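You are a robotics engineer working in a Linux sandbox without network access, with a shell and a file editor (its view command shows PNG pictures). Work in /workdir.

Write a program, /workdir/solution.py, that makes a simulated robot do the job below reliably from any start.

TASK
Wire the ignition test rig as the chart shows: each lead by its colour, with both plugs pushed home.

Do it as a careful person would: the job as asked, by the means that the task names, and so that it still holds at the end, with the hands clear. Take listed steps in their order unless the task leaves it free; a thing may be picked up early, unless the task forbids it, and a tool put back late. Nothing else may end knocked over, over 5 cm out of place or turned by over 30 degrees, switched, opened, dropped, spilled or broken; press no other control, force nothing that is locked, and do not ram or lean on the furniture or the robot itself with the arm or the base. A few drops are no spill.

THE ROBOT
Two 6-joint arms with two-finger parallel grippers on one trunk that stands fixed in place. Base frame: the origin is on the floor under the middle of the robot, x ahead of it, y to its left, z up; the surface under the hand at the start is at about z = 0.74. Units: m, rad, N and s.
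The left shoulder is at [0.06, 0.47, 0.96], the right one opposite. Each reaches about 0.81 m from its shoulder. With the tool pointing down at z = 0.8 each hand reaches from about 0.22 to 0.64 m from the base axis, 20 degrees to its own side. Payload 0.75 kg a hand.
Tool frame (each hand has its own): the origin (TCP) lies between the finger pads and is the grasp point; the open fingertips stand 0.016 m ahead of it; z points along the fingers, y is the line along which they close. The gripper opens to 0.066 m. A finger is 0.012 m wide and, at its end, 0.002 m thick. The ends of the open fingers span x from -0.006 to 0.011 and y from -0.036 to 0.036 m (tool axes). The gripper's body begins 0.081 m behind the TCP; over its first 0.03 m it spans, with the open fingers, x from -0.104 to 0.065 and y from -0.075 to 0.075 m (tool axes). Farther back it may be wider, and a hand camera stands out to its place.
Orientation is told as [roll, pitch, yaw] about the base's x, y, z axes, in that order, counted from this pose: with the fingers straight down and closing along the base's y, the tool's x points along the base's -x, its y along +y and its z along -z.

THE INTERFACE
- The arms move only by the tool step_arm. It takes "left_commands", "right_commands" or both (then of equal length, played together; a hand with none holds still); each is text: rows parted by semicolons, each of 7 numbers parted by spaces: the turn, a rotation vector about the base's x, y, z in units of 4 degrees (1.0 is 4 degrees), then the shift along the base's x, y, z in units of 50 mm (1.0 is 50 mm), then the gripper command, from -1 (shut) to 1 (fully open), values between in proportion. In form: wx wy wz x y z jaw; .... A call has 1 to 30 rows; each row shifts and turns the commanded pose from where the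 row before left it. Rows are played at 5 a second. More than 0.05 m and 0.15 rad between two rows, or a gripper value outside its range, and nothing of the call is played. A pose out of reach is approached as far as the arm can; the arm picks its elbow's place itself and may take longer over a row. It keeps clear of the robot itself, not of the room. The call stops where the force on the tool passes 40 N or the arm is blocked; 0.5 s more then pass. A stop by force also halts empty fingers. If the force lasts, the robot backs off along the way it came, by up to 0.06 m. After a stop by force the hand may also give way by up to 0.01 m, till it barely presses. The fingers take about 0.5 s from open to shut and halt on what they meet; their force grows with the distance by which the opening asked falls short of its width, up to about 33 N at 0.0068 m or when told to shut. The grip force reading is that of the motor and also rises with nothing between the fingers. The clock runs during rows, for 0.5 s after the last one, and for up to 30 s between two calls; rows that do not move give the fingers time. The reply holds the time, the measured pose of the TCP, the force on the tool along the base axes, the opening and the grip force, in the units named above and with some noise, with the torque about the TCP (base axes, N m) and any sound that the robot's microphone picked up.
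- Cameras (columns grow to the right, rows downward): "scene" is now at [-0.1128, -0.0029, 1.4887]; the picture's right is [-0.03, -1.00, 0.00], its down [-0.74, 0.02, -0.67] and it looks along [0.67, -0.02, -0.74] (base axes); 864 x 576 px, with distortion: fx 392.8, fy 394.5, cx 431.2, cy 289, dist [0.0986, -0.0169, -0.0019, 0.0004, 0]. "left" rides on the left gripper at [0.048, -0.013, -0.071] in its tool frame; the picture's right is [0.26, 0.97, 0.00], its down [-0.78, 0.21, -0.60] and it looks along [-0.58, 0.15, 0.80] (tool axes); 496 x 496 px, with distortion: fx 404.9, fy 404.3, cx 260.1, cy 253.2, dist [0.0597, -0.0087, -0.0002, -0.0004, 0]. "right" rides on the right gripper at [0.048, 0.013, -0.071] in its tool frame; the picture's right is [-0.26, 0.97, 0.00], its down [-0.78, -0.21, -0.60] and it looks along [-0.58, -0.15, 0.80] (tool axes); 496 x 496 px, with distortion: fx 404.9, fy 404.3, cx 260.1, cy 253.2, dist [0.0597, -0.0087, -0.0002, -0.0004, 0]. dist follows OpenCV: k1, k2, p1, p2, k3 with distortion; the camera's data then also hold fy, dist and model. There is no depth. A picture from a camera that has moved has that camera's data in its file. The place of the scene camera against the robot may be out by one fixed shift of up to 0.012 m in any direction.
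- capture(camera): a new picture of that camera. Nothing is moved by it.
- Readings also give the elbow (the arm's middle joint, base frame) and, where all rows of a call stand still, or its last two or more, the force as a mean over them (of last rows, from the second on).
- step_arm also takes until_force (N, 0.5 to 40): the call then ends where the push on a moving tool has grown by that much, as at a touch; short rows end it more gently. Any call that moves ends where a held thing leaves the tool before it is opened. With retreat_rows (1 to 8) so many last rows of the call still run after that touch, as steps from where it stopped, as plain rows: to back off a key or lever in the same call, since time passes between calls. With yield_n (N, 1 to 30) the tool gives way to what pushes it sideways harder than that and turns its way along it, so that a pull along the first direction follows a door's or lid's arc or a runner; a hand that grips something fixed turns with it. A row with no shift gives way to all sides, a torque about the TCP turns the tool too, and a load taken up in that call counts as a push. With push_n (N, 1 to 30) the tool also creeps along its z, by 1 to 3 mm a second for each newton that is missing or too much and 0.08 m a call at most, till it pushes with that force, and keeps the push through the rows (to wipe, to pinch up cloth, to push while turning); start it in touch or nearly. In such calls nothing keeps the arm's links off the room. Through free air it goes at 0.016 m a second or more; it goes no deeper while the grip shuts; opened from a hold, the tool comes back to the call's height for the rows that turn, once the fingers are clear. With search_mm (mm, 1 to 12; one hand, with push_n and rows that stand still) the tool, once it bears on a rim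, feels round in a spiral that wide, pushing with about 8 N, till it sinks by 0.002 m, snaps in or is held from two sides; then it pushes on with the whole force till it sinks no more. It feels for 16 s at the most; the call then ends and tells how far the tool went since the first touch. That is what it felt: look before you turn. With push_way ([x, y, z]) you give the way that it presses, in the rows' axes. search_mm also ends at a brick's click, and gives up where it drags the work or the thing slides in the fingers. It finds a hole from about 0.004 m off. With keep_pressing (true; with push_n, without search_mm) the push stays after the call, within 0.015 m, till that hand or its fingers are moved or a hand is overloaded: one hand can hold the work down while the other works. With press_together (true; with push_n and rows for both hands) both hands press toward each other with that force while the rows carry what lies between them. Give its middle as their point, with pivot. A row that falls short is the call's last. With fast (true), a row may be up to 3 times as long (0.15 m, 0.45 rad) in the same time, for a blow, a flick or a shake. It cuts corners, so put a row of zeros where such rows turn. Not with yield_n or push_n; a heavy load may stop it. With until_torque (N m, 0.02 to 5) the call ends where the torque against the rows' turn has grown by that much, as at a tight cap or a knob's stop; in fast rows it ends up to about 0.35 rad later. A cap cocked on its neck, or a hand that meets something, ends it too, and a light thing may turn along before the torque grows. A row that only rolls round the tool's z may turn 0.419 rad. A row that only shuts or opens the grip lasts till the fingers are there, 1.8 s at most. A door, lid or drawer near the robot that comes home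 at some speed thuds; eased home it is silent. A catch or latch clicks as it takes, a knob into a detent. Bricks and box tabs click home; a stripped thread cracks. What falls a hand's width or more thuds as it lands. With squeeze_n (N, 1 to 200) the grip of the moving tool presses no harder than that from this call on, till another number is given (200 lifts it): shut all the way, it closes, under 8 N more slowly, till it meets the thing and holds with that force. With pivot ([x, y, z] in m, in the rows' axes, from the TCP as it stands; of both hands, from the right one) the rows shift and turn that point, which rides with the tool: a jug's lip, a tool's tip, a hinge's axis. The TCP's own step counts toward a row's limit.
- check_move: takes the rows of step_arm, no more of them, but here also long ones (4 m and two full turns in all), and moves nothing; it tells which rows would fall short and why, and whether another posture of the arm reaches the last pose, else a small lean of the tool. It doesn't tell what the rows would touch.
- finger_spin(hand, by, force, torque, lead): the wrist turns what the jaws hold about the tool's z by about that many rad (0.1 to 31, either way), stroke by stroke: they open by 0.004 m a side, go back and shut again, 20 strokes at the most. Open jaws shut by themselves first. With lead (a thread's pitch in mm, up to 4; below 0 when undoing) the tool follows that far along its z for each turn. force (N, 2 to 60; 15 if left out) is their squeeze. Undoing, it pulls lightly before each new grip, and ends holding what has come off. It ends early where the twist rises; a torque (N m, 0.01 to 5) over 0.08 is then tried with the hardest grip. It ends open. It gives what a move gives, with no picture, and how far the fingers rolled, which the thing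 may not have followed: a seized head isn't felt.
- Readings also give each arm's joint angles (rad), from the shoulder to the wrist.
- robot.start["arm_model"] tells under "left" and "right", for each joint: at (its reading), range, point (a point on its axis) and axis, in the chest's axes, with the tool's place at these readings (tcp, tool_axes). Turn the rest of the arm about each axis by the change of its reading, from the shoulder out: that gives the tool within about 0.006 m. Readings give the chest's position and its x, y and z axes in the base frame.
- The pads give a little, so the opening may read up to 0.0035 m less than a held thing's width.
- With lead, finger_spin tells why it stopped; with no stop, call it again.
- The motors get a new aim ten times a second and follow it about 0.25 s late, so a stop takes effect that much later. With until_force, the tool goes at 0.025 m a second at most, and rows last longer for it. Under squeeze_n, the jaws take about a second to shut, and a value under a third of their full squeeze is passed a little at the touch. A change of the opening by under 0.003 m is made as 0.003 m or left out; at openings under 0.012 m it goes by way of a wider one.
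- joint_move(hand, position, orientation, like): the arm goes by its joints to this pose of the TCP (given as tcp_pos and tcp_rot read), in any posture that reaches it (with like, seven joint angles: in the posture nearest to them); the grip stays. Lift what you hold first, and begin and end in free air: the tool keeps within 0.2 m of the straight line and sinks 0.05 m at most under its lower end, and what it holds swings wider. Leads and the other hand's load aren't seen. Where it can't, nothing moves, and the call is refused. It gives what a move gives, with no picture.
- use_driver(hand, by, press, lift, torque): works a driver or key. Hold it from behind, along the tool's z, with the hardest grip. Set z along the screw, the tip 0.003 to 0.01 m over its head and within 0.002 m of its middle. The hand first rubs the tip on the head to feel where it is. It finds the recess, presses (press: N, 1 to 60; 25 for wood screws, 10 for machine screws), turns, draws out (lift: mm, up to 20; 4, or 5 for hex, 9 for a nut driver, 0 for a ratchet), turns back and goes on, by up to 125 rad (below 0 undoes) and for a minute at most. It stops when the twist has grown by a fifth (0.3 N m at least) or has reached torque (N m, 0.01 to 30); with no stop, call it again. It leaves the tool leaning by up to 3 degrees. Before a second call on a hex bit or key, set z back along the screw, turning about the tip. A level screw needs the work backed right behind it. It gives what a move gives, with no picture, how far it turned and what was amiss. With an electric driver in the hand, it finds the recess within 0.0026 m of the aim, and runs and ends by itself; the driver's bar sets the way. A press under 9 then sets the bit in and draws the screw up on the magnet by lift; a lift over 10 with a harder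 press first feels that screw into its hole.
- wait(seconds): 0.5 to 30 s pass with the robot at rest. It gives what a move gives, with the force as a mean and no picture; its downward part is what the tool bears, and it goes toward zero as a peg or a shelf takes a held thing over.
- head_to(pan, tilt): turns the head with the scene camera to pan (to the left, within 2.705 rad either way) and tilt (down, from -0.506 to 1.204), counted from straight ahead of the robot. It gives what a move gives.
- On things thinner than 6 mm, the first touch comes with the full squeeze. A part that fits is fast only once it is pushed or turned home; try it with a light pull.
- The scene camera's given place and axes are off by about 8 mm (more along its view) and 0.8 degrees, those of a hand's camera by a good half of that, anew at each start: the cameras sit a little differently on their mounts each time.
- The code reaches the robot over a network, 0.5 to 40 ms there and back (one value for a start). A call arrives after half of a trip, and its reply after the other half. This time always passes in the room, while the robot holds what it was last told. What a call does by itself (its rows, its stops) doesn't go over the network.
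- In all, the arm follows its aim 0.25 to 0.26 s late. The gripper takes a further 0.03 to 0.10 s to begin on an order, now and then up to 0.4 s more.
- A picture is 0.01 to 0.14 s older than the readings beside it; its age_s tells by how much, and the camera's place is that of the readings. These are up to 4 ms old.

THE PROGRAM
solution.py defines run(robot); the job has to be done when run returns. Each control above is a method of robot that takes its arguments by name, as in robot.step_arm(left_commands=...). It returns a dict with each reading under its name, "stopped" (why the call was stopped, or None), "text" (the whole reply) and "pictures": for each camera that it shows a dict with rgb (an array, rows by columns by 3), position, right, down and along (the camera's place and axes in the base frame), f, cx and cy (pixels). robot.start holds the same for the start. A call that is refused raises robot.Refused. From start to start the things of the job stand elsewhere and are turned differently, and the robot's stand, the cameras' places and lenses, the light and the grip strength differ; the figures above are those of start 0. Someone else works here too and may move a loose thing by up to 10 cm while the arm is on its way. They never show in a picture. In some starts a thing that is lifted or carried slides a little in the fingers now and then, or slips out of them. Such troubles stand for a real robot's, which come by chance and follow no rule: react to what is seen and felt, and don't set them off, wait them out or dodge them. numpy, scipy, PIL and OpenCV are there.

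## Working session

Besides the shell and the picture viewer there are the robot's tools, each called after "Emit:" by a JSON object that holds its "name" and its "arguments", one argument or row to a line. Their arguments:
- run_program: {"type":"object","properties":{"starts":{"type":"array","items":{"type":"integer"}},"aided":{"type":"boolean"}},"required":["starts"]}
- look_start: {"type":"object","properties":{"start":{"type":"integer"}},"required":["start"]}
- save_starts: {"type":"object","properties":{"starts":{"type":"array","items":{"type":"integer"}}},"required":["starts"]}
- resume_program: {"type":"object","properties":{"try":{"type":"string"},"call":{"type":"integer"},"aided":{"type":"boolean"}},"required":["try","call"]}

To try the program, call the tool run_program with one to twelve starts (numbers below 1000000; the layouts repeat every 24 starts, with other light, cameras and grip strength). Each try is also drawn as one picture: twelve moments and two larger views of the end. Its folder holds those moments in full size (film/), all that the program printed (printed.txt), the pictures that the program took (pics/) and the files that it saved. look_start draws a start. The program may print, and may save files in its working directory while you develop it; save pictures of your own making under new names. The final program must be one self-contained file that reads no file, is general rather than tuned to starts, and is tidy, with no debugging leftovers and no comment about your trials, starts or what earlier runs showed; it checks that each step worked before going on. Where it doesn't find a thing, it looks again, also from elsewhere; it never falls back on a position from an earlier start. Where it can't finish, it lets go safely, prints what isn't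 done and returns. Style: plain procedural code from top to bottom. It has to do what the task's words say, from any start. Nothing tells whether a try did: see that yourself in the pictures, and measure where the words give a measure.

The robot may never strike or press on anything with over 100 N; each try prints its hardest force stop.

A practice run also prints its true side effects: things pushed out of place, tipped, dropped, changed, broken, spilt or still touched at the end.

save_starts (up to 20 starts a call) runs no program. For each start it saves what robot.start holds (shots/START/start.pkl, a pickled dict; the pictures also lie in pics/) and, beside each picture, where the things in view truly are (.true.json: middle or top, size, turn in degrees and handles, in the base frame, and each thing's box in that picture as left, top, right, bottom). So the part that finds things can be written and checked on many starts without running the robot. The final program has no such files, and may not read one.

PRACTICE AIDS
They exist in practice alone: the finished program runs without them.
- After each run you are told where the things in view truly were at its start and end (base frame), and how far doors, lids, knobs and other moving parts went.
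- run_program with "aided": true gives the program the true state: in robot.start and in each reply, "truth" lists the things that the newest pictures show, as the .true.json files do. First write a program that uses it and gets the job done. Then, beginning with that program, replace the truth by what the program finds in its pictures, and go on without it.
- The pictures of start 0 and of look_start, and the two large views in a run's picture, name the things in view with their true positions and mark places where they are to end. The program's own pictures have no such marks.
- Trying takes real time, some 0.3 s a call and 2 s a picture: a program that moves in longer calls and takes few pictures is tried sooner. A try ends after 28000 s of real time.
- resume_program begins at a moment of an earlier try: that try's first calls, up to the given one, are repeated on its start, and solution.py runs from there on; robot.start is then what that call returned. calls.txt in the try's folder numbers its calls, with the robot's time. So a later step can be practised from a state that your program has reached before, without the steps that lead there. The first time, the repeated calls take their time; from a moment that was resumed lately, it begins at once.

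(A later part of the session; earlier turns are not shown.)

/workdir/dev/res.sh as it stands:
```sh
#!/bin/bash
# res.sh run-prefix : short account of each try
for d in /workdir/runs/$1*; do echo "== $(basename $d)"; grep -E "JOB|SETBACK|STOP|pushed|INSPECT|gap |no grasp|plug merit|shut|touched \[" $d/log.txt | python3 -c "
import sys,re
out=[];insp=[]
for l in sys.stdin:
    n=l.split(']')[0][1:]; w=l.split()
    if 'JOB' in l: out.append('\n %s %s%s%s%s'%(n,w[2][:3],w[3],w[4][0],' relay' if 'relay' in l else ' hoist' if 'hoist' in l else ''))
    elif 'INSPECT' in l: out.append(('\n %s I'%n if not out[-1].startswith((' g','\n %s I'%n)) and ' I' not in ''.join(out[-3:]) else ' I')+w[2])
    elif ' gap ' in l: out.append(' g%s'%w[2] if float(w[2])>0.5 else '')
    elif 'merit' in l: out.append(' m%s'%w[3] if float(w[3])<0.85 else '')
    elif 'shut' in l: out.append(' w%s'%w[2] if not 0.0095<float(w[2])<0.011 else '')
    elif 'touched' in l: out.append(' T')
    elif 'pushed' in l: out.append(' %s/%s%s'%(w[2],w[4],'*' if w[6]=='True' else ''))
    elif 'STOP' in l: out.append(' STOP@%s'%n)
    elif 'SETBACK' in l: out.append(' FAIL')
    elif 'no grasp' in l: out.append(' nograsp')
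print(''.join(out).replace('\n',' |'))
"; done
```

View /workdir/runs/037_start38/film.png

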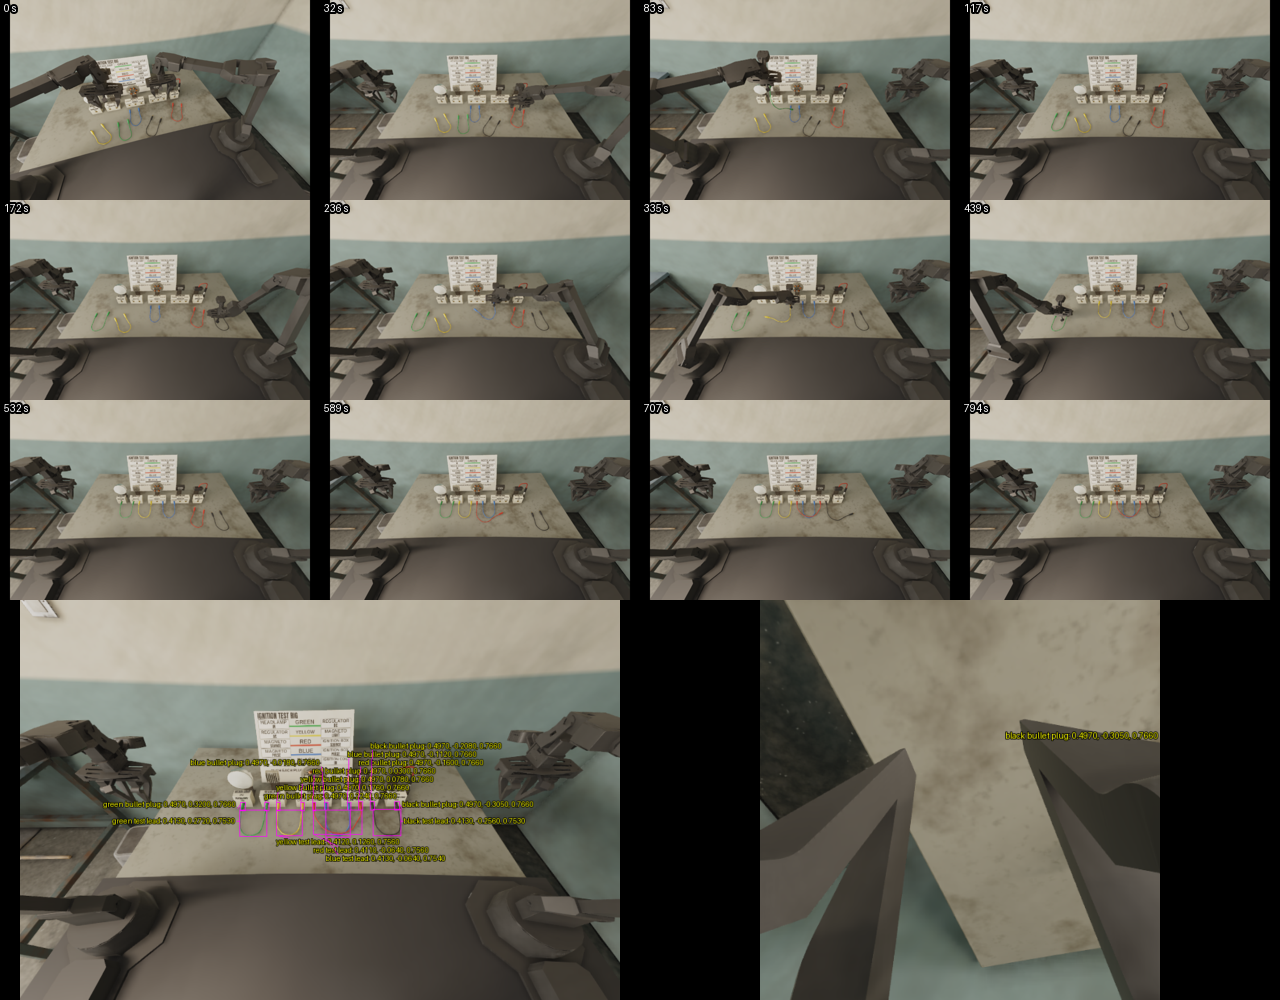

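Emit:
{"name": "run_program", "arguments": {
  "starts": [42,43,45,46,26,48,31,57,64,25]
}}

```text
start 42: the program ran to its end; ended at 901 s after 870 calls; force stops 0; side effects: none; picture: runs/038_start42/film.png
truly, at the start (base frame, m): green test lead middle [0.259, 0.064, 0.743]; green bullet plug middle [0.322, 0.133, 0.746], turned -65.0 degrees; green bullet plug middle [0.352, 0.069, 0.746], turned -65.0 degrees; yellow test lead middle [0.367, 0.295, 0.743]; yellow bullet plug middle [0.415, 0.375, 0.746], turned -53.0 degrees; yellow bullet plug middle [0.456, 0.319, 0.746], turned -53.0 degrees; red test lead middle [0.336, -0.171, 0.744]; red bullet plug middle [0.43, -0.17, 0.746], turned -114.0 degrees; red bullet plug middle [0.421, -0.241, 0.746], turned -113.0 degrees; blue test lead middle [0.344, 0.091, 0.743]; blue bullet plug middle [0.429, 0.13, 0.746], turned -88.0 degrees; blue bullet plug middle [0.432, 0.06, 0.746], turned -87.0 degrees; black test lead middle [0.358, -0.093, 0.744]; black bullet plug middle [0.448, -0.055, 0.746], turned -84.0 degrees; black bullet plug middle [0.44, -0.117, 0.746], turned -83.0 degrees
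truly, at the end (base frame, m): green test lead middle [0.413, 0.322, 0.753]; green bullet plug middle [0.497, 0.37, 0.766], turned -90.0 degrees; green bullet plug middle [0.497, 0.274, 0.766], turned -90.0 degrees; yellow test lead middle [0.412, 0.177, 0.756]; yellow bullet plug middle [0.497, 0.226, 0.766], turned -90.0 degrees; yellow bullet plug middle [0.497, 0.128, 0.766], turned -90.0 degrees; red test lead middle [0.431, -0.014, 0.763]; red bullet plug middle [0.497, 0.08, 0.766], turned 92.0 degrees; red bullet plug middle [0.497, -0.109, 0.766], turned 89.0 degrees; blue test lead middle [0.413, -0.015, 0.753]; blue bullet plug middle [0.497, 0.032, 0.766], turned -90.0 degrees; blue bullet plug middle [0.497, -0.062, 0.766], turned -90.0 degrees; black test lead middle [0.413, -0.206, 0.754]; black bullet plug middle [0.497, -0.158, 0.766], turned -90.0 degrees; black bullet plug middle [0.497, -0.255, 0.766], turned -90.0 degrees
All five leads are wired and every plug is home.
failed 0 calls 870

start 43: the program ran to its end; ended at 896 s after 875 calls; force stops 0; side effects: none; picture: runs/038_start43/film.png
truly, at the start (base frame, m): green test lead middle [0.281, 0.12, 0.743]; green bullet plug middle [0.374, 0.131, 0.746], turned -106.0 degrees; green bullet plug middle [0.354, 0.063, 0.746], turned -106.0 degrees; yellow test lead middle [0.286, 0.206, 0.743]; yellow bullet plug middle [0.362, 0.258, 0.746], turned -77.0 degrees; yellow bullet plug middle [0.379, 0.19, 0.746], turned -78.0 degrees; red test lead middle [0.271, -0.261, 0.743]; red bullet plug middle [0.373, -0.248, 0.746], turned -103.0 degrees; red bullet plug middle [0.358, -0.316, 0.746], turned -103.0 degrees; blue test lead middle [0.313, -0.04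, 0.743]; blue bullet plug middle [0.404, -0.018, 0.746], turned -98.0 degrees; blue bullet plug middle [0.394, -0.087, 0.746], turned -98.0 degrees; black test lead middle [0.32, -0.177, 0.743]; black bullet plug middle [0.399, -0.127, 0.746], turned -80.0 degrees; black bullet plug middle [0.411, -0.196, 0.746], turned -80.0 degrees; wiring chart middle [0.74, 0.062, 0.873], turned -89.0 degrees
truly, at the end (base frame, m): green test lead middle [0.363, 0.221, 0.754]; green bullet plug middle [0.447, 0.27, 0.766], turned -90.0 degrees; green bullet plug middle [0.447, 0.174, 0.766], turned -90.0 degrees; yellow test lead middle [0.362, 0.077, 0.755]; yellow bullet plug middle [0.447, 0.126, 0.766], turned -90.0 degrees; yellow bullet plug middle [0.447, 0.028, 0.766], turned -90.0 degrees; red test lead middle [0.362, -0.114, 0.753]; red bullet plug middle [0.447, -0.02, 0.766], turned -89.0 degrees; red bullet plug middle [0.447, -0.21, 0.766], turned -91.0 degrees; blue test lead middle [0.362, -0.115, 0.756]; blue bullet plug middle [0.447, -0.068, 0.766], turned -90.0 degrees; blue bullet plug middle [0.447, -0.162, 0.766], turned -90.0 degrees; black test lead middle [0.363, -0.306, 0.755]; black bullet plug middle [0.447, -0.258, 0.766], turned -90.0 degrees; black bullet plug middle [0.447, -0.355, 0.766], turned -90.0 degrees
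All five leads are wired and every plug is home.
failed 0 calls 875

start 45: the program ran to its end; ended at 893 s after 838 calls; force stops 0; side effects: none; picture: runs/038_start45/film.png
truly, at the start (base frame, m): green test lead middle [0.356, 0.26, 0.743]; green bullet plug middle [0.449, 0.261, 0.746], turned -111.0 degrees; green bullet plug middle [0.424, 0.196, 0.746], turned -111.0 degrees; yellow test lead middle [0.334, 0.405, 0.743]; yellow bullet plug middle [0.409, 0.461, 0.746], turned -76.0 degrees; yellow bullet plug middle [0.427, 0.393, 0.746], turned -76.0 degrees; red test lead middle [0.357, -0.132, 0.743]; red bullet plug middle [0.452, -0.095, 0.746], turned -89.0 degrees; red bullet plug middle [0.454, -0.165, 0.746], turned -89.0 degrees; blue test lead middle [0.354, 0.074, 0.743]; blue bullet plug middle [0.424, 0.133, 0.746], turned -69.0 degrees; blue bullet plug middle [0.449, 0.068, 0.746], turned -69.0 degrees; black test lead middle [0.258, -0.003, 0.743]; black bullet plug middle [0.345, 0.03, 0.746], turned -91.0 degrees; black bullet plug middle [0.344, -0.039, 0.746], turned -91.0 degrees; wiring chart middle [0.76, -0.002, 0.873], turned -82.0 degrees
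truly, at the end (base frame, m): green test lead middle [0.413, 0.373, 0.753]; green bullet plug middle [0.497, 0.42, 0.766], turned -90.0 degrees; green bullet plug middle [0.497, 0.324, 0.766], turned -90.0 degrees; yellow test lead middle [0.412, 0.226, 0.756]; yellow bullet plug middle [0.497, 0.276, 0.766], turned -90.0 degrees; yellow bullet plug middle [0.497, 0.178, 0.766], turned -90.0 degrees; red test lead middle [0.411, 0.036, 0.754]; red bullet plug middle [0.497, 0.13, 0.766], turned -89.0 degrees; red bullet plug middle [0.497, -0.06, 0.766], turned -91.0 degrees; blue test lead middle [0.414, 0.032, 0.755]; blue bullet plug middle [0.497, 0.082, 0.766], turned -90.0 degrees; blue bullet plug middle [0.497, -0.012, 0.766], turned -90.0 degrees; black test lead middle [0.413, -0.155, 0.754]; black bullet plug middle [0.497, -0.108, 0.766], turned -90.0 degrees; black bullet plug middle [0.497, -0.205, 0.766], turned -91.0 degrees
All five leads are wired and every plug is home.
failed 0 calls 838

start 46: the program ran to its end; ended at 792 s after 771 calls; force stops 0; side effects: none; picture: runs/038_start46/film.png
truly, at the start (base frame, m): green test lead middle [0.336, 0.097, 0.743]; green bullet plug middle [0.428, 0.112, 0.746], turned -103.0 degrees; green bullet plug middle [0.412, 0.044, 0.746], turned -103.0 degrees; yellow test lead middle [0.35, 0.213, 0.743]; yellow bullet plug middle [0.435, 0.253, 0.746], turned -87.0 degrees; yellow bullet plug middle [0.438, 0.183, 0.746], turned -87.0 degrees; red test lead middle [0.292, -0.189, 0.743]; red bullet plug middle [0.394, -0.172, 0.746], turned -102.0 degrees; red bullet plug middle [0.378, -0.25, 0.746], turned -106.0 degrees; blue test lead middle [0.365, -0.086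, 0.743]; blue bullet plug middle [0.448, -0.044, 0.746], turned -86.0 degrees; blue bullet plug middle [0.453, -0.114, 0.746], turned -86.0 degrees; black test lead middle [0.394, -0.199, 0.743]; black bullet plug middle [0.484, -0.177, 0.746], turned -99.0 degrees; black bullet plug middle [0.474, -0.246, 0.746], turned -99.0 degrees
truly, at the end (base frame, m): green test lead middle [0.463, 0.22, 0.754]; green bullet plug middle [0.547, 0.27, 0.766], turned -89.0 degrees; green bullet plug middle [0.547, 0.174, 0.766], turned -90.0 degrees; yellow test lead middle [0.462, 0.076, 0.756]; yellow bullet plug middle [0.547, 0.126, 0.766], turned -89.0 degrees; yellow bullet plug middle [0.547, 0.028, 0.766], turned -90.0 degrees; red test lead middle [0.462, -0.114, 0.753]; red bullet plug middle [0.547, -0.02, 0.766], turned -89.0 degrees; red bullet plug middle [0.547, -0.21, 0.766], turned -90.0 degrees; blue test lead middle [0.462, -0.116, 0.757]; blue bullet plug middle [0.547, -0.068, 0.766], turned -90.0 degrees; blue bullet plug middle [0.547, -0.162, 0.766], turned -90.0 degrees; black test lead middle [0.463, -0.305, 0.754]; black bullet plug middle [0.547, -0.258, 0.766], turned -90.0 degrees; black bullet plug middle [0.547, -0.355, 0.766], turned -90.0 degrees
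All five leads are wired and every plug is home.
failed 0 calls 771

start 26: the program ran to its end; ended at 819 s after 765 calls; force stops 0; side effects: none; picture: runs/038_start26/film.png
truly, at the start (base frame, m): green test lead middle [0.271, 0.126, 0.743]; green bullet plug middle [0.362, 0.145, 0.746], turned -101.0 degrees; green bullet plug middle [0.35, 0.076, 0.746], turned -101.0 degrees; yellow test lead middle [0.342, 0.339, 0.743]; yellow bullet plug middle [0.428, 0.376, 0.746], turned -89.0 degrees; yellow bullet plug middle [0.429, 0.306, 0.746], turned -89.0 degrees; red test lead middle [0.356, -0.294, 0.743]; red bullet plug middle [0.454, -0.265, 0.746], turned -94.0 degrees; red bullet plug middle [0.45, -0.335, 0.746], turned -94.0 degrees; blue test lead middle [0.378, -0.007, 0.743]; blue bullet plug middle [0.46, 0.036, 0.746], turned -84.0 degrees; blue bullet plug middle [0.467, -0.033, 0.746], turned -84.0 degrees; black test lead middle [0.29, -0.14, 0.743]; black bullet plug middle [0.353, -0.072, 0.746], turned -65.0 degrees; black bullet plug middle [0.383, -0.136, 0.746], turned -65.0 degrees
truly, at the end (base frame, m): green test lead middle [0.413, 0.272, 0.754]; green bullet plug middle [0.497, 0.32, 0.766], turned -90.0 degrees; green bullet plug middle [0.497, 0.224, 0.766], turned -90.0 degrees; yellow test lead middle [0.412, 0.126, 0.756]; yellow bullet plug middle [0.497, 0.176, 0.766], turned -91.0 degrees; yellow bullet plug middle [0.497, 0.078, 0.766], turned -90.0 degrees; red test lead middle [0.411, -0.066, 0.755]; red bullet plug middle [0.497, 0.03, 0.766], turned -89.0 degrees; red bullet plug middle [0.497, -0.16, 0.766], turned -91.0 degrees; blue test lead middle [0.414, -0.072,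 0.756]; blue bullet plug middle [0.497, -0.018, 0.766], turned -90.0 degrees; blue bullet plug middle [0.497, -0.112, 0.766], turned -90.0 degrees; black test lead middle [0.413, -0.256, 0.754]; black bullet plug middle [0.497, -0.208, 0.766], turned -90.0 degrees; black bullet plug middle [0.497, -0.305, 0.766], turned -90.0 degrees
All five leads are wired and every plug is home.
failed 0 calls 765

start 48: the program ran to its end; ended at 827 s after 798 calls; force stops 0; side effects: none; picture: runs/038_start48/film.png
truly, at the start (base frame, m): green test lead middle [0.317, 0.142, 0.743]; green bullet plug middle [0.39, 0.201, 0.746], turned -74.0 degrees; green bullet plug middle [0.409, 0.133, 0.746], turned -74.0 degrees; yellow test lead middle [0.284, 0.265, 0.743]; yellow bullet plug middle [0.36, 0.32, 0.746], turned -76.0 degrees; yellow bullet plug middle [0.376, 0.252, 0.746], turned -76.0 degrees; red test lead middle [0.319, -0.268, 0.743]; red bullet plug middle [0.4, -0.205, 0.746], turned -72.0 degrees; red bullet plug middle [0.422, -0.272, 0.746], turned -72.0 degrees; blue test lead middle [0.35, 0.032, 0.743]; blue bullet plug middle [0.424, 0.089, 0.746], turned -74.0 degrees; blue bullet plug middle [0.443, 0.021, 0.746], turned -74.0 degrees; black test lead middle [0.299, -0.087, 0.743]; black bullet plug middle [0.382, -0.046, 0.746], turned -86.0 degrees; black bullet plug middle [0.387, -0.116, 0.746], turned -86.0 degrees
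truly, at the end (base frame, m): green test lead middle [0.413, 0.271, 0.754]; green bullet plug middle [0.497, 0.32, 0.766], turned -90.0 degrees; green bullet plug middle [0.497, 0.224, 0.766], turned -90.0 degrees; yellow test lead middle [0.412, 0.126, 0.756]; yellow bullet plug middle [0.497, 0.176, 0.766], turned -89.0 degrees; yellow bullet plug middle [0.497, 0.078, 0.766], turned -90.0 degrees; red test lead middle [0.412, -0.063, 0.754]; red bullet plug middle [0.497, 0.03, 0.766], turned -89.0 degrees; red bullet plug middle [0.497, -0.16, 0.766], turned -91.0 degrees; blue test lead middle [0.412, -0.065, 0.757]; blue bullet plug middle [0.497, -0.018, 0.766], turned -90.0 degrees; blue bullet plug middle [0.497, -0.112, 0.766], turned -90.0 degrees; black test lead middle [0.413, -0.255, 0.753]; black bullet plug middle [0.497, -0.208, 0.766], turned -90.0 degrees; black bullet plug middle [0.497, -0.305, 0.766], turned -90.0 degrees
All five leads are wired and every plug is home.
failed 0 calls 798

start 31: the program ran to its end; ended at 837 s after 816 calls; force stops 0; side effects: none; picture: runs/038_start31/film.png
truly, at the start (base frame, m): green test lead middle [0.35, 0.19, 0.743]; green bullet plug middle [0.437, 0.223, 0.746], turned -92.0 degrees; green bullet plug middle [0.435, 0.153, 0.746], turned -91.0 degrees; yellow test lead middle [0.367, 0.314, 0.743]; yellow bullet plug middle [0.451, 0.356, 0.746], turned -86.0 degrees; yellow bullet plug middle [0.456, 0.286, 0.746], turned -86.0 degrees; red test lead middle [0.312, -0.166, 0.743]; red bullet plug middle [0.407, -0.129, 0.746], turned -89.0 degrees; red bullet plug middle [0.409, -0.199, 0.746], turned -88.0 degrees; blue test lead middle [0.365, 0.067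, 0.743]; blue bullet plug middle [0.457, 0.052, 0.746], turned -121.0 degrees; blue bullet plug middle [0.421, -0.008, 0.746], turned -121.0 degrees; black test lead middle [0.364, -0.136, 0.744]; black bullet plug middle [0.445, -0.092, 0.746], turned -83.0 degrees; black bullet plug middle [0.453, -0.161, 0.746], turned -84.0 degrees
truly, at the end (base frame, m): green test lead middle [0.413, 0.272, 0.753]; green bullet plug middle [0.497, 0.32, 0.766], turned -90.0 degrees; green bullet plug middle [0.497, 0.224, 0.766], turned -90.0 degrees; yellow test lead middle [0.412, 0.127, 0.756]; yellow bullet plug middle [0.497, 0.176, 0.766], turned -90.0 degrees; yellow bullet plug middle [0.497, 0.078, 0.766], turned -90.0 degrees; red test lead middle [0.412, -0.064, 0.753]; red bullet plug middle [0.497, 0.03, 0.766], turned -89.0 degrees; red bullet plug middle [0.497, -0.16, 0.766], turned -90.0 degrees; blue test lead middle [0.412, -0.066, 0.758]; blue bullet plug middle [0.497, -0.018, 0.766], turned -90.0 degrees; blue bullet plug middle [0.497, -0.112, 0.766], turned -90.0 degrees; black test lead middle [0.413, -0.257, 0.754]; black bullet plug middle [0.497, -0.208, 0.766], turned -90.0 degrees; black bullet plug middle [0.497, -0.305, 0.766], turned -90.0 degrees
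All five leads are wired and every plug is home.
failed 0 calls 816

start 57: the program ran to its end; ended at 860 s after 836 calls; force stops 0; side effects: none; picture: runs/038_start57/film.png
truly, at the start (base frame, m): green test lead middle [0.403, 0.233, 0.744]; green bullet plug middle [0.491, 0.267, 0.746], turned -89.0 degrees; green bullet plug middle [0.488, 0.2, 0.746], turned -89.0 degrees; yellow test lead middle [0.424, 0.264, 0.743]; yellow bullet plug middle [0.504, 0.307, 0.746], turned -86.0 degrees; yellow bullet plug middle [0.516, 0.234, 0.746], turned -90.0 degrees; red test lead middle [0.305, -0.25, 0.743]; red bullet plug middle [0.39, -0.193, 0.746], turned -76.0 degrees; red bullet plug middle [0.407, -0.261, 0.746], turned -76.0 degrees; blue test lead middle [0.377, 0.101, 0.743]; blue bullet plug middle [0.467, 0.125, 0.746], turned -97.0 degrees; blue bullet plug middle [0.459, 0.055, 0.746], turned -97.0 degrees; black test lead middle [0.326, -0.014, 0.743]; black bullet plug middle [0.419, -0.002, 0.746], turned -105.0 degrees; black bullet plug middle [0.401, -0.07, 0.746], turned -105.0 degrees
truly, at the end (base frame, m): green test lead middle [0.463, 0.322, 0.753]; green bullet plug middle [0.547, 0.37, 0.766], turned -90.0 degrees; green bullet plug middle [0.547, 0.274, 0.766], turned -90.0 degrees; yellow test lead middle [0.462, 0.176, 0.756]; yellow bullet plug middle [0.547, 0.226, 0.766], turned -90.0 degrees; yellow bullet plug middle [0.547, 0.128, 0.766], turned -90.0 degrees; red test lead middle [0.461, -0.015, 0.758]; red bullet plug middle [0.547, 0.08, 0.766], turned -90.0 degrees; red bullet plug middle [0.547, -0.11, 0.766], turned -91.0 degrees; blue test lead middle [0.463, -0.016, 0.755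]; blue bullet plug middle [0.547, 0.032, 0.766], turned -90.0 degrees; blue bullet plug middle [0.547, -0.062, 0.766], turned -90.0 degrees; black test lead middle [0.463, -0.206, 0.755]; black bullet plug middle [0.547, -0.158, 0.766], turned -90.0 degrees; black bullet plug middle [0.547, -0.255, 0.766], turned -90.0 degrees
All five leads are wired and every plug is home.
failed 0 calls 836

start 64: the program ran to its end; ended at 790 s after 787 calls; force stops 0; side effects: none; picture: runs/038_start64/film.png
truly, at the start (base frame, m): green test lead middle [0.369, 0.209, 0.743]; green bullet plug middle [0.462, 0.202, 0.746], turned -116.0 degrees; green bullet plug middle [0.431, 0.139, 0.746], turned -116.0 degrees; yellow test lead middle [0.244, 0.31, 0.743]; yellow bullet plug middle [0.337, 0.3, 0.746], turned -118.0 degrees; yellow bullet plug middle [0.304, 0.239, 0.746], turned -118.0 degrees; red test lead middle [0.249, -0.187, 0.743]; red bullet plug middle [0.339, -0.138, 0.746], turned -82.0 degrees; red bullet plug middle [0.35, -0.208, 0.746], turned -82.0 degrees; blue test lead middle [0.344, 0.065, 0.743]; blue bullet plug middle [0.437, 0.059, 0.746], turned -116.0 degrees; blue bullet plug middle [0.407, -0.004, 0.746], turned -116.0 degrees; black test lead middle [0.335, -0.14, 0.743]; black bullet plug middle [0.419, -0.099, 0.746], turned -86.0 degrees; black bullet plug middle [0.423, -0.169, 0.746], turned -86.0 degrees
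truly, at the end (base frame, m): green test lead middle [0.413, 0.273, 0.754]; green bullet plug middle [0.497, 0.32, 0.766], turned -90.0 degrees; green bullet plug middle [0.497, 0.224, 0.766], turned -90.0 degrees; yellow test lead middle [0.413, 0.126, 0.755]; yellow bullet plug middle [0.497, 0.176, 0.766], turned -90.0 degrees; yellow bullet plug middle [0.497, 0.078, 0.766], turned -90.0 degrees; red test lead middle [0.411, -0.065, 0.757]; red bullet plug middle [0.497, 0.03, 0.766], turned -89.0 degrees; red bullet plug middle [0.497, -0.16, 0.766], turned -90.0 degrees; blue test lead middle [0.413, -0.065, 0.754]; blue bullet plug middle [0.497, -0.018, 0.766], turned -90.0 degrees; blue bullet plug middle [0.497, -0.112, 0.766], turned -90.0 degrees; black test lead middle [0.413, -0.257, 0.753]; black bullet plug middle [0.497, -0.208, 0.766], turned -90.0 degrees; black bullet plug middle [0.497, -0.305, 0.766], turned -90.0 degrees
All five leads are wired and every plug is home.
failed 0 calls 787

start 25: the program ran to its end; ended at 962 s after 940 calls; force stops 0; side effects: none; picture: runs/038_start25/film.png
truly, at the start (base frame, m): green test lead middle [0.269, 0.166, 0.743]; green bullet plug middle [0.356, 0.199, 0.746], turned -92.0 degrees; green bullet plug middle [0.354, 0.129, 0.746], turned -92.0 degrees; yellow test lead middle [0.367, 0.389, 0.743]; yellow bullet plug middle [0.428, 0.459, 0.746], turned -63.0 degrees; yellow bullet plug middle [0.46, 0.397, 0.746], turned -63.0 degrees; red test lead middle [0.306, -0.16, 0.743]; red bullet plug middle [0.408, -0.146, 0.746], turned -102.0 degrees; red bullet plug middle [0.393, -0.214, 0.746], turned -102.0 degrees; blue test lead middle [0.362, 0.22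, 0.743]; blue bullet plug middle [0.455, 0.216, 0.746], turned -115.0 degrees; blue bullet plug middle [0.426, 0.153, 0.746], turned -115.0 degrees; black test lead middle [0.372, 0.062, 0.743]; black bullet plug middle [0.456, 0.104, 0.746], turned -86.0 degrees; black bullet plug middle [0.461, 0.034, 0.746], turned -86.0 degrees
truly, at the end (base frame, m): green test lead middle [0.413, 0.372, 0.753]; green bullet plug middle [0.497, 0.42, 0.766], turned -89.0 degrees; green bullet plug middle [0.497, 0.324, 0.766], turned -90.0 degrees; yellow test lead middle [0.412, 0.227, 0.756]; yellow bullet plug middle [0.497, 0.276, 0.766], turned -90.0 degrees; yellow bullet plug middle [0.497, 0.178, 0.766], turned -90.0 degrees; red test lead middle [0.411, 0.035, 0.753]; red bullet plug middle [0.497, 0.13, 0.766], turned -89.0 degrees; red bullet plug middle [0.497, -0.06, 0.766], turned -90.0 degrees; blue test lead middle [0.413, 0.029, 0.757]; blue bullet plug middle [0.497, 0.082, 0.766], turned -90.0 degrees; blue bullet plug middle [0.497, -0.012, 0.766], turned -90.0 degrees; black test lead middle [0.413, -0.156, 0.754]; black bullet plug middle [0.497, -0.108, 0.766], turned -90.0 degrees; black bullet plug middle [0.497, -0.205, 0.766], turned -90.0 degrees
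All five leads are wired and every plug is home.
failed 0 calls 940
```

```bash
cd /workdir; dev/res.sh 038 | fold -w 220
```

```text
== 038_start25
 | 37 bla9r hoist | 81 gre0l hoist | 131 blu6l T 8/0.6 T 18/12.3* | 224 blu5l T 8/1.0 T 8/1.8 T 8/0.2 T 20/12.2* | 382 yel3l T 18/12.1* | 443 yel2l T 16/12.3* | 500 gre1l T 20/12.0* | 564 gre0l T 20/12.4* | 626 red4r rel
ay | 665 red4l T 24/13.0* | 731 red7r T 16/12.3* | 789 bla8r T 18/12.5* | 848 bla9r T 18/12.4* | 907 I0 I1 I2 I3 I4 I5 I6 I7 I8 I9
== 038_start26
 | 37 gre0l hoist | 83 bla8r hoist | 126 blu6r T 20/12.3* | 188 blu5r T 20/12.4* | 251 yel3l T 18/12.1* | 313 yel2l T 18/11.9* | 373 red4r T STOP@425 18/12.3* | 431 red7r T 18/12.0* | 492 gre1l T 20/12.2* | 553 gre0l T 1
8/11.6* | 614 bla8r T 20/12.0* | 671 bla9r T 20/12.1* | 733 I0 I1 I2 I3 I4 I5 I6 I7 I8 I9
== 038_start31
 | 37 gre0l hoist | 83 bla8r hoist | 129 red7r hoist | 178 yel3l T 18/12.1* | 243 yel2l T 18/12.3* | 305 blu6r T 20/12.5* | 367 blu5r T 18/12.3* | 430 red4r T 18/11.8* | 489 red7r T 22/13.1* | 549 bla8r T 20/12.2* | 609 
bla9r T 18/11.9* | 663 gre1l T 18/12.2* | 723 gre0l T 18/12.2* | 783 I0 I1 I2 I3 I4 I5 I6 I7 I8 I9
== 038_start42
 | 37 bla8r hoist | 80 gre0l hoist | 119 red7r hoist | 165 blu6r T 18/12.2* | 228 blu5l T 18/12.1* | 294 yel3l T 18/12.0* | 360 yel2l T 20/12.3* | 421 gre1l T 18/12.0* | 480 gre0l T 18/12.0* | 539 red4r relay | 577 red7r
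 T 20/12.2* | 643 red4r T STOP@701 18/8.1 STOP@710 18/11.5* | 716 bla8r T 18/11.9* | 777 bla9r T 20/12.0* | 838 I0 I1 I2 I3 I4 I5 I6 I7 I8 I9
== 038_start43
 | 36 bla9r hoist | 84 gre0l hoist | 133 blu6r T 8/1.1 T 20/12.1* | 225 blu5r T 20/12.3* | 288 red4r T 18/12.2* | 350 red7r T 8/0.3 T 8/-0.0 T 18/12.4* | 467 yel3l T 18/12.4* | 531 yel2l T 20/12.4* | 594 gre1l T 18/12.0*
 | 659 gre0l T 20/12.2* | 721 bla8r T 20/12.1* | 784 bla9r T 20/11.9* | 841 I0 I1 I2 I3 I4 I5 I6 I7 I8 I9
== 038_start45
 | 36 bla9r hoist | 81 gre0l hoist | 127 blu6r T 16/12.4* | 189 blu5l T 18/12.1* | 257 yel3l T 18/12.6* | 320 yel2l T 20/11.9* | 390 red4r relay | 432 red4l T 18/12.3* | 502 red7r T 16/12.5* | 562 bla8r T 18/11.9* | 623 
bla9r T 16/12.1* | 682 gre1l T 16/12.0* | 743 gre0l T 20/11.5* | 806 I0 I1 I2 I3 I4 I5 I6 I7 I8 I9
== 038_start46
 | 37 bla8r hoist m0.83 | 77 gre1l hoist | 124 blu6r T 18/11.9* | 184 blu5r T 16/12.1* | 245 red4r T 16/11.9* | 308 red7r T 20/11.7* | 370 yel3l T 20/12.8* | 435 yel2l T 20/12.2* | 497 gre1l T 22/13.1* | 557 gre0l T 20/1
2.4* | 616 bla8r T 22/12.8* | 675 bla9r T 18/11.9* | 738 I0 I1 I2 I3 I4 I5 I6 I7 I8 I9
== 038_start48
 | 37 gre0l hoist | 83 bla8r hoist | 130 blu6r T 16/12.1* | 186 blu5r T 18/12.3* | 246 yel3l T 20/12.0* | 310 yel2l T 24/12.4* | 376 red4r T 16/12.8* | 436 red7r T 16/12.3* | 498 gre1l T 20/12.1* | 559 gre0l T 20/12.2* |
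 619 bla8r T 18/12.4* | 679 bla9r T 8/0.6 T 16/11.6* | 766 I0 I1 I2 I3 I4 I5 I6 I7 I8 I9
== 038_start57
 | 37 bla8r hoist | 87 gre0l hoist | 130 blu6r T 20/12.4* | 192 blu5l T 20/12.2* | 261 yel3l T 18/12.1* | 324 yel2l T 18/12.1* | 388 gre1l T 20/12.4* | 450 gre0l T 16/12.1* | 510 red4r relay | 550 red7r T 16/12.0* | 611 
red4l T 20/12.6* | 681 bla8r T 18/12.0* | 743 bla9r T 20/12.1* | 804 I0 I1 I2 I3 I4 I5 I6 I7 I8 I9
== 038_start64
 | 37 bla8r hoist | 83 gre1l hoist | 129 gre1l T 20/12.2* | 191 gre0l T 18/12.2* | 251 blu6r T 20/12.4* | 319 blu5r T 18/12.0* | 381 red4r T STOP@438 18/12.0* | 444 red7r T 18/11.9* | 505 bla8r T 20/12.1* | 571 bla9r T 2
0/13.3* | 631 yel3l T 18/12.1* | 693 yel2l T 16/12.2* | 755 I0 I1 I2 I3 I4 I5 I6 I7 I8 I9
```

```bash
cd /workdir; grep -h STOP runs/037*/log.txt runs/038*/log.txt | cut -c1-200; echo; awk -F'[][]' '$2>=688 && $2<=714' runs/038_start42/log.txt | grep -v creep | cut -c1-170
```

```text
[582] STOP right stopped in row 10 (right hand): the arm was blocked; the commanded pose is now the measured one [490.9, 27.9, 779.0] [-2.3, -2.6, 1.0]
[425] STOP right stopped in row 10 (right hand): the arm was blocked; the commanded pose is now the measured one [496.1, 31.5, 777.9] [-5.1, -7.8, -1.6]
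[701] STOP right stopped in row 3 (right hand): the arm was blocked; the commanded pose is now the measured one [485.8, 83.8, 777.7] [-0.3, -0.6, -0.4]
[710] STOP right stopped in row 3 (right hand): the arm was blocked; the commanded pose is now the measured one [489.3, 83.1, 778.5] [-0.9, -5.0, 0.4]
[438] STOP right stopped in row 9 (right hand): the arm was blocked; the commanded pose is now the measured one [493.9, 27.8, 778.6] [-6.1, -8.1, 0.8]

[692]   at hole [0.4, -0.8, -0.8] pressed 0.0 q [ 0.99  1.05  1.05 -0.94  0.38  1.96]
[693]     push 2 [1.7, 0.3, 0.5] [-8.6, -12.4, 4.8] [0.12, -0.06, 0.17] False
[694]     push 4 [2.4, 0.1, 0.4] [-9.1, -8.7, 5.0] [-0.16, 0.14, -0.09] False
[695]     push 6 [3.1, 0.1, 0.2] [-12.0, -9.4, 4.9] [-0.18, -0.02, -0.04] False
[696]     push 8 [3.7, 0.4, 0.6] [-13.9, -11.0, 4.8] [0.1, 0.04, 0.27] False
[697]     push 10 [5.5, 0.5, 1.0] [-8.8, 0.6, -0.4] [-0.21, 0.18, 0.01] False
[698]     push 12 [5.8, 0.4, 0.8] [-14.8, -8.9, 1.6] [0.16, 0.07, 0.44] False
[699]     push 14 [6.7, 0.7, 1.1] [-18.5, -10.6, 2.5] [0.14, 0.06, 0.42] False
[700]     push 16 [7.2, 0.8, 1.1] [-20.4, -9.5, 3.9] [0.08, 0.02, 0.38] False
[701] STOP right stopped in row 3 (right hand): the arm was blocked; the commanded pose is now the measured one [485.8, 83.8, 777.7] [-0.3, -0.6, -0.4]
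[701]     push 18 [8.1, 0.1, 0.7] [-0.3, -0.6, -0.4] [0.12, 0.17, 0.04] False
[701]   pushed 18 depth 8.1 snapped False torque [0.12, 0.17, 0.04]
[702]     push 2 [8.2, 0.2, 0.8] [-5.5, -4.6, 1.1] [0.19, 0.15, 0.11] False
[703]     push 4 [8.3, 0.3, 0.7] [-8.1, -7.8, 1.7] [0.17, -0.02, 0.31] False
[704]     push 6 [8.4, 0.4, 0.7] [-6.2, -2.3, -1.8] [0.22, 0.2, 0.26] False
[705]     push 8 [8.4, 0.4, 0.8] [-13.9, -9.4, 1.8] [0.17, 0.03, 0.37] False
[706]     push 10 [9.2, 0.3, 1.1] [-8.1, 3.0, -0.9] [-0.17, 0.31, -0.07] False
[707]     push 12 [9.6, 0.5, 1.1] [-11.1, -1.0, -0.3] [-0.09, -0.05, 0.14] False
[708]     push 14 [9.7, 0.6, 1.2] [-11.9, 2.9, -1.6] [-0.04, 0.31, 0.06] False
[709]     push 16 [9.9, 0.9, 1.1] [-15.2, -0.7, -1.1] [-0.28, 0.13, 0.03] False
[710] STOP right stopped in row 3 (right hand): the arm was blocked; the commanded pose is now the measured one [489.3, 83.1, 778.5] [-0.9, -5.0, 0.4]
[710]     push 18 [11.6, -0.6, 1.7] [-0.9, -5.0, 0.4] [0.22, 0.07, 0.2] True
[710]   pushed 18 depth 11.5 snapped True torque [0.22, 0.07, 0.2]
[712] 
```

```bash
cd /workdir; grep -E "mount|calibration" runs/038_start25/log.txt | cut -c1-250; awk -F'[][]' '$2>=224 && $2<=382' runs/038_start25/log.txt | grep -E "touched|held|ring|at hole|pushed" | cut -c1-170; echo; awk -F'[][]' '$2>=350 && $2<=467' runs/038_start43/log.txt | grep -E "touched|held|ring|at hole|pushed" | cut -c1-170
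```

```text
[20] mount left [-1.0, -9.4, 0.2] [np.float64(0.92), np.float64(0.9), np.float64(0.46), np.float64(0.87), np.float64(0.9), np.float64(0.89)] [0.4, 0.7, 1.9]
[36] mount right [0.1, -5.3, 0.1] [np.float64(0.58), np.float64(0.68), np.float64(0.67), np.float64(0.67), np.float64(0.58), np.float64(0.51)] [0.2, 0.1, 0.4]
[36] calibration [505.6, 109.9, 766.0] yaw 0.34 [[0.4, 0.3, -0.2, -1.8, 1.3, 1.9], [0.6, -0.6, 0.5, -0.1, -0.0, -0.7]] [np.float64(0.973), np.float64(0.997)] rings [14, 14] errors [0.7 1.1 1.6]
[36] calibration [506.1, 110.0, 766.0] yaw 0.38 [[0.4, 0.3, -0.2, -1.8, 1.3, 2.0], [0.6, -0.5, 0.4, -0.1, -0.0, -0.4]] [np.float64(0.979), np.float64(0.999)] rings [14, 13] errors [0.6 1.1 1.7]
[263]   touched [-1.9, -1.6, 7.6]
[267]   held share 0.97 [-1.7, -0.3, -12.0] [0.001 0.032] expected [-2.1, 0.0, -12.2] [ 0.    -0.003]
[267]   ring []
[276]   at hole [-0.1, 0.1, 0.4] pressed 0.0 q [ 0.84  0.82  1.32 -0.42  0.75  1.1 ]
[280]   pushed 8 depth 1.0 snapped False torque [0.02, 0.14, -0.08]
[293]   touched [0.1, -2.2, 7.3]
[297]   held share 0.94 [-1.5, -0.3, -11.9] [-0.008  0.023] expected [-1.7, -0.3, -12.0] [0.001 0.032]
[297]   ring []
[306]   at hole [-0.1, 0.5, 0.5] pressed 0.0 q [ 0.84  0.81  1.34 -0.44  0.74  1.12]
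[310]   pushed 8 depth 1.8 snapped False torque [0.06, 0.15, -0.04]
[324]   touched [0.0, -1.8, 7.0]
[328]   held share 0.91 [-1.6, -0.2, -11.5] [-0.008  0.008] expected [-1.5, -0.3, -11.9] [-0.008  0.023]
[328]   ring []
[336]   at hole [0.0, 0.1, 1.8] pressed 0.0 q [ 0.84  0.81  1.34 -0.45  0.74  1.14]
[340]   pushed 8 depth 0.2 snapped False torque [-0.18, -0.1, -0.19]
[353]   touched [0.0, -1.0, 7.9]
[357]   held share 0.91 [-1.8, -0.3, -11.6] [-0.004  0.005] expected [-1.6, -0.2, -11.5] [-0.008  0.008]
[357]   ring []
[365]   at hole [0.6, 0.0, -1.9] pressed 0.0 q [ 0.84  0.81  1.34 -0.46  0.72  1.14]
[375]   pushed 20 depth 12.2 snapped True torque [-0.14, -0.06, -0.17]

[382]   touched [-1.6, 1.4, 7.4]
[385]   held share 0.92 [0.6, 0.1, -11.8] [0.021 0.035] expected [0.4, 0.0, -12.3] [ 0.    -0.005]
[385]   ring [([-0.0, 0.6, -2.2], np.float64(0.5))]
[394]   at hole [0.0, 0.7, -0.0] pressed 0.0 q [ 0.72  0.52  1.93 -0.6   0.45  1.26]
[398]   pushed 8 depth 0.3 snapped False torque [0.29, 0.15, -0.04]
[412]   touched [0.1, 1.2, 6.2]
[415]   held share 0.89 [0.3, 0.0, -11.8] [0.018 0.033] expected [0.6, 0.1, -11.8] [0.021 0.035]
[415]   ring [([0.0, -0.5, 0.4], np.float64(0.6))]
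[423]   at hole [-0.3, 0.2, -0.6] pressed 0.0 q [ 0.72  0.51  1.94 -0.61  0.44  1.26]
[427]   pushed 8 depth -0.0 snapped False torque [-0.14, 0.07, -0.05]
[440]   touched [-0.3, 1.1, 7.9]
[443]   held share 0.92 [0.4, 0.0, -11.7] [0.015 0.032] expected [0.3, 0.0, -11.8] [0.018 0.033]
[443]   ring [([0.0, -0.0, 0.5], np.float64(0.56))]
[452]   at hole [0.8, 0.0, 1.5] pressed 0.0 q [ 0.72  0.5   1.95 -0.62  0.44  1.28]
[461]   pushed 18 depth 12.4 snapped True torque [-0.04, 0.01, 0.09]
```

```bash
cd /workdir; python3 dev/vv.py 038_start25 held 3 400 1.0 174 267 357 420 600 706 2>&1 | tail -3; ls runs/038_start25 | grep held | tr '\n' ' '; cat runs/037*/log.txt runs/038*/log.txt | grep -c " ring \["; grep -c " ring \[\]" runs/037*/log.txt runs/038*/log.txt | tr '\n' ' '; cat dev/vv.py
```

```text
v0170_held_18.pkl v0199_held_19.pkl v0267_held_24.pkl v0297_held_25.pkl v0328_held_26.pkl v0357_held_27.pkl v0420_held_32.pkl v0478_held_37.pkl v0538_held_42.pkl v0601_held_47.pkl v0703_held_56.pkl v0766_held_61.pkl v0823_held_66.pkl v0883_held_71.pkl 189
runs/037_start28/log.txt:0 runs/037_start29/log.txt:0 runs/037_start30/log.txt:0 runs/037_start32/log.txt:0 runs/037_start34/log.txt:2 runs/037_start37/log.txt:0 runs/037_start38/log.txt:0 runs/037_start41/log.txt:0 runs/038_start25/log.txt:10 runs/038_start26/log.txt:0 runs/038_start31/log.txt:0 runs/038_start42/log.txt:0 runs/038_start43/log.txt:0 runs/038_start45/log.txt:0 runs/038_start46/log.txt:0 runs/038_start48/log.txt:0 runs/038_start57/log.txt:0 runs/038_start64/log.txt:0 import sys,pickle,glob; sys.path.insert(0,'/workdir/dev')
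import sol; from sol import *
from util import *
# vv.py run tag cols size zoom call...
run,tag,cols,size,z=sys.argv[1],sys.argv[2],int(sys.argv[3]),int(sys.argv[4]),float(sys.argv[5])
fs=sorted(glob.glob(f'/workdir/runs/{run}*/v*_{tag}_*.pkl'),key=lambda f:int(f.split('_')[-1][:-4]))
calls=[int(c) for c in sys.argv[6:]]
ims=[];last=None
for f in fs:
    n=int(f.split('/v')[-1][:4])
    if (calls and n not in calls) or n==last: continue
    last=n
    v,s=pickle.load(open(f,'rb')); v['rgb']=v['rgb'].astype(np.float32); v['clear']=v['clear'].astype(np.float32)
    P,I,sh=plug_outline(v,s); px=project(v,P[0])
    g=200/np.percentile(v['rgb'],97)
    im=crop(v,px,size,z,cols=sh&visible(v,px),gain=g*1.2); cv2.putText(im,str(n),(4,14),0,0.5,(0,255,255),1); ims.append(im)
sheet(ims,cols)
```

```bash
cd /workdir; python3 dev/vv.py 038_start25 held 3 400 1.5 170 267 357 420 601 766; grep " ring " runs/038_start25/log.txt | cut -c1-80 | tr '\n' ' '
```

```text
[170]   ring [([-0.0, 2.1, -0.4], np.float64(0.04))] [199]   ring [] [267]   ring [] [297]   ring [] [328]   ring [] [357]   ring [] [420]   ring [] [478]   ring [] [538]   ring [] [601]   ring [] [703]   ring [] [766]   ring [([-0.0, 0.9, 2.5], np.float64(0.62))] [823]   ring [([-0.0, 0.7, 2.4], np.float64(0.65))] [883]   ring [([0.0, -0.0, 3.1], np.float64(0.62))] 
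```

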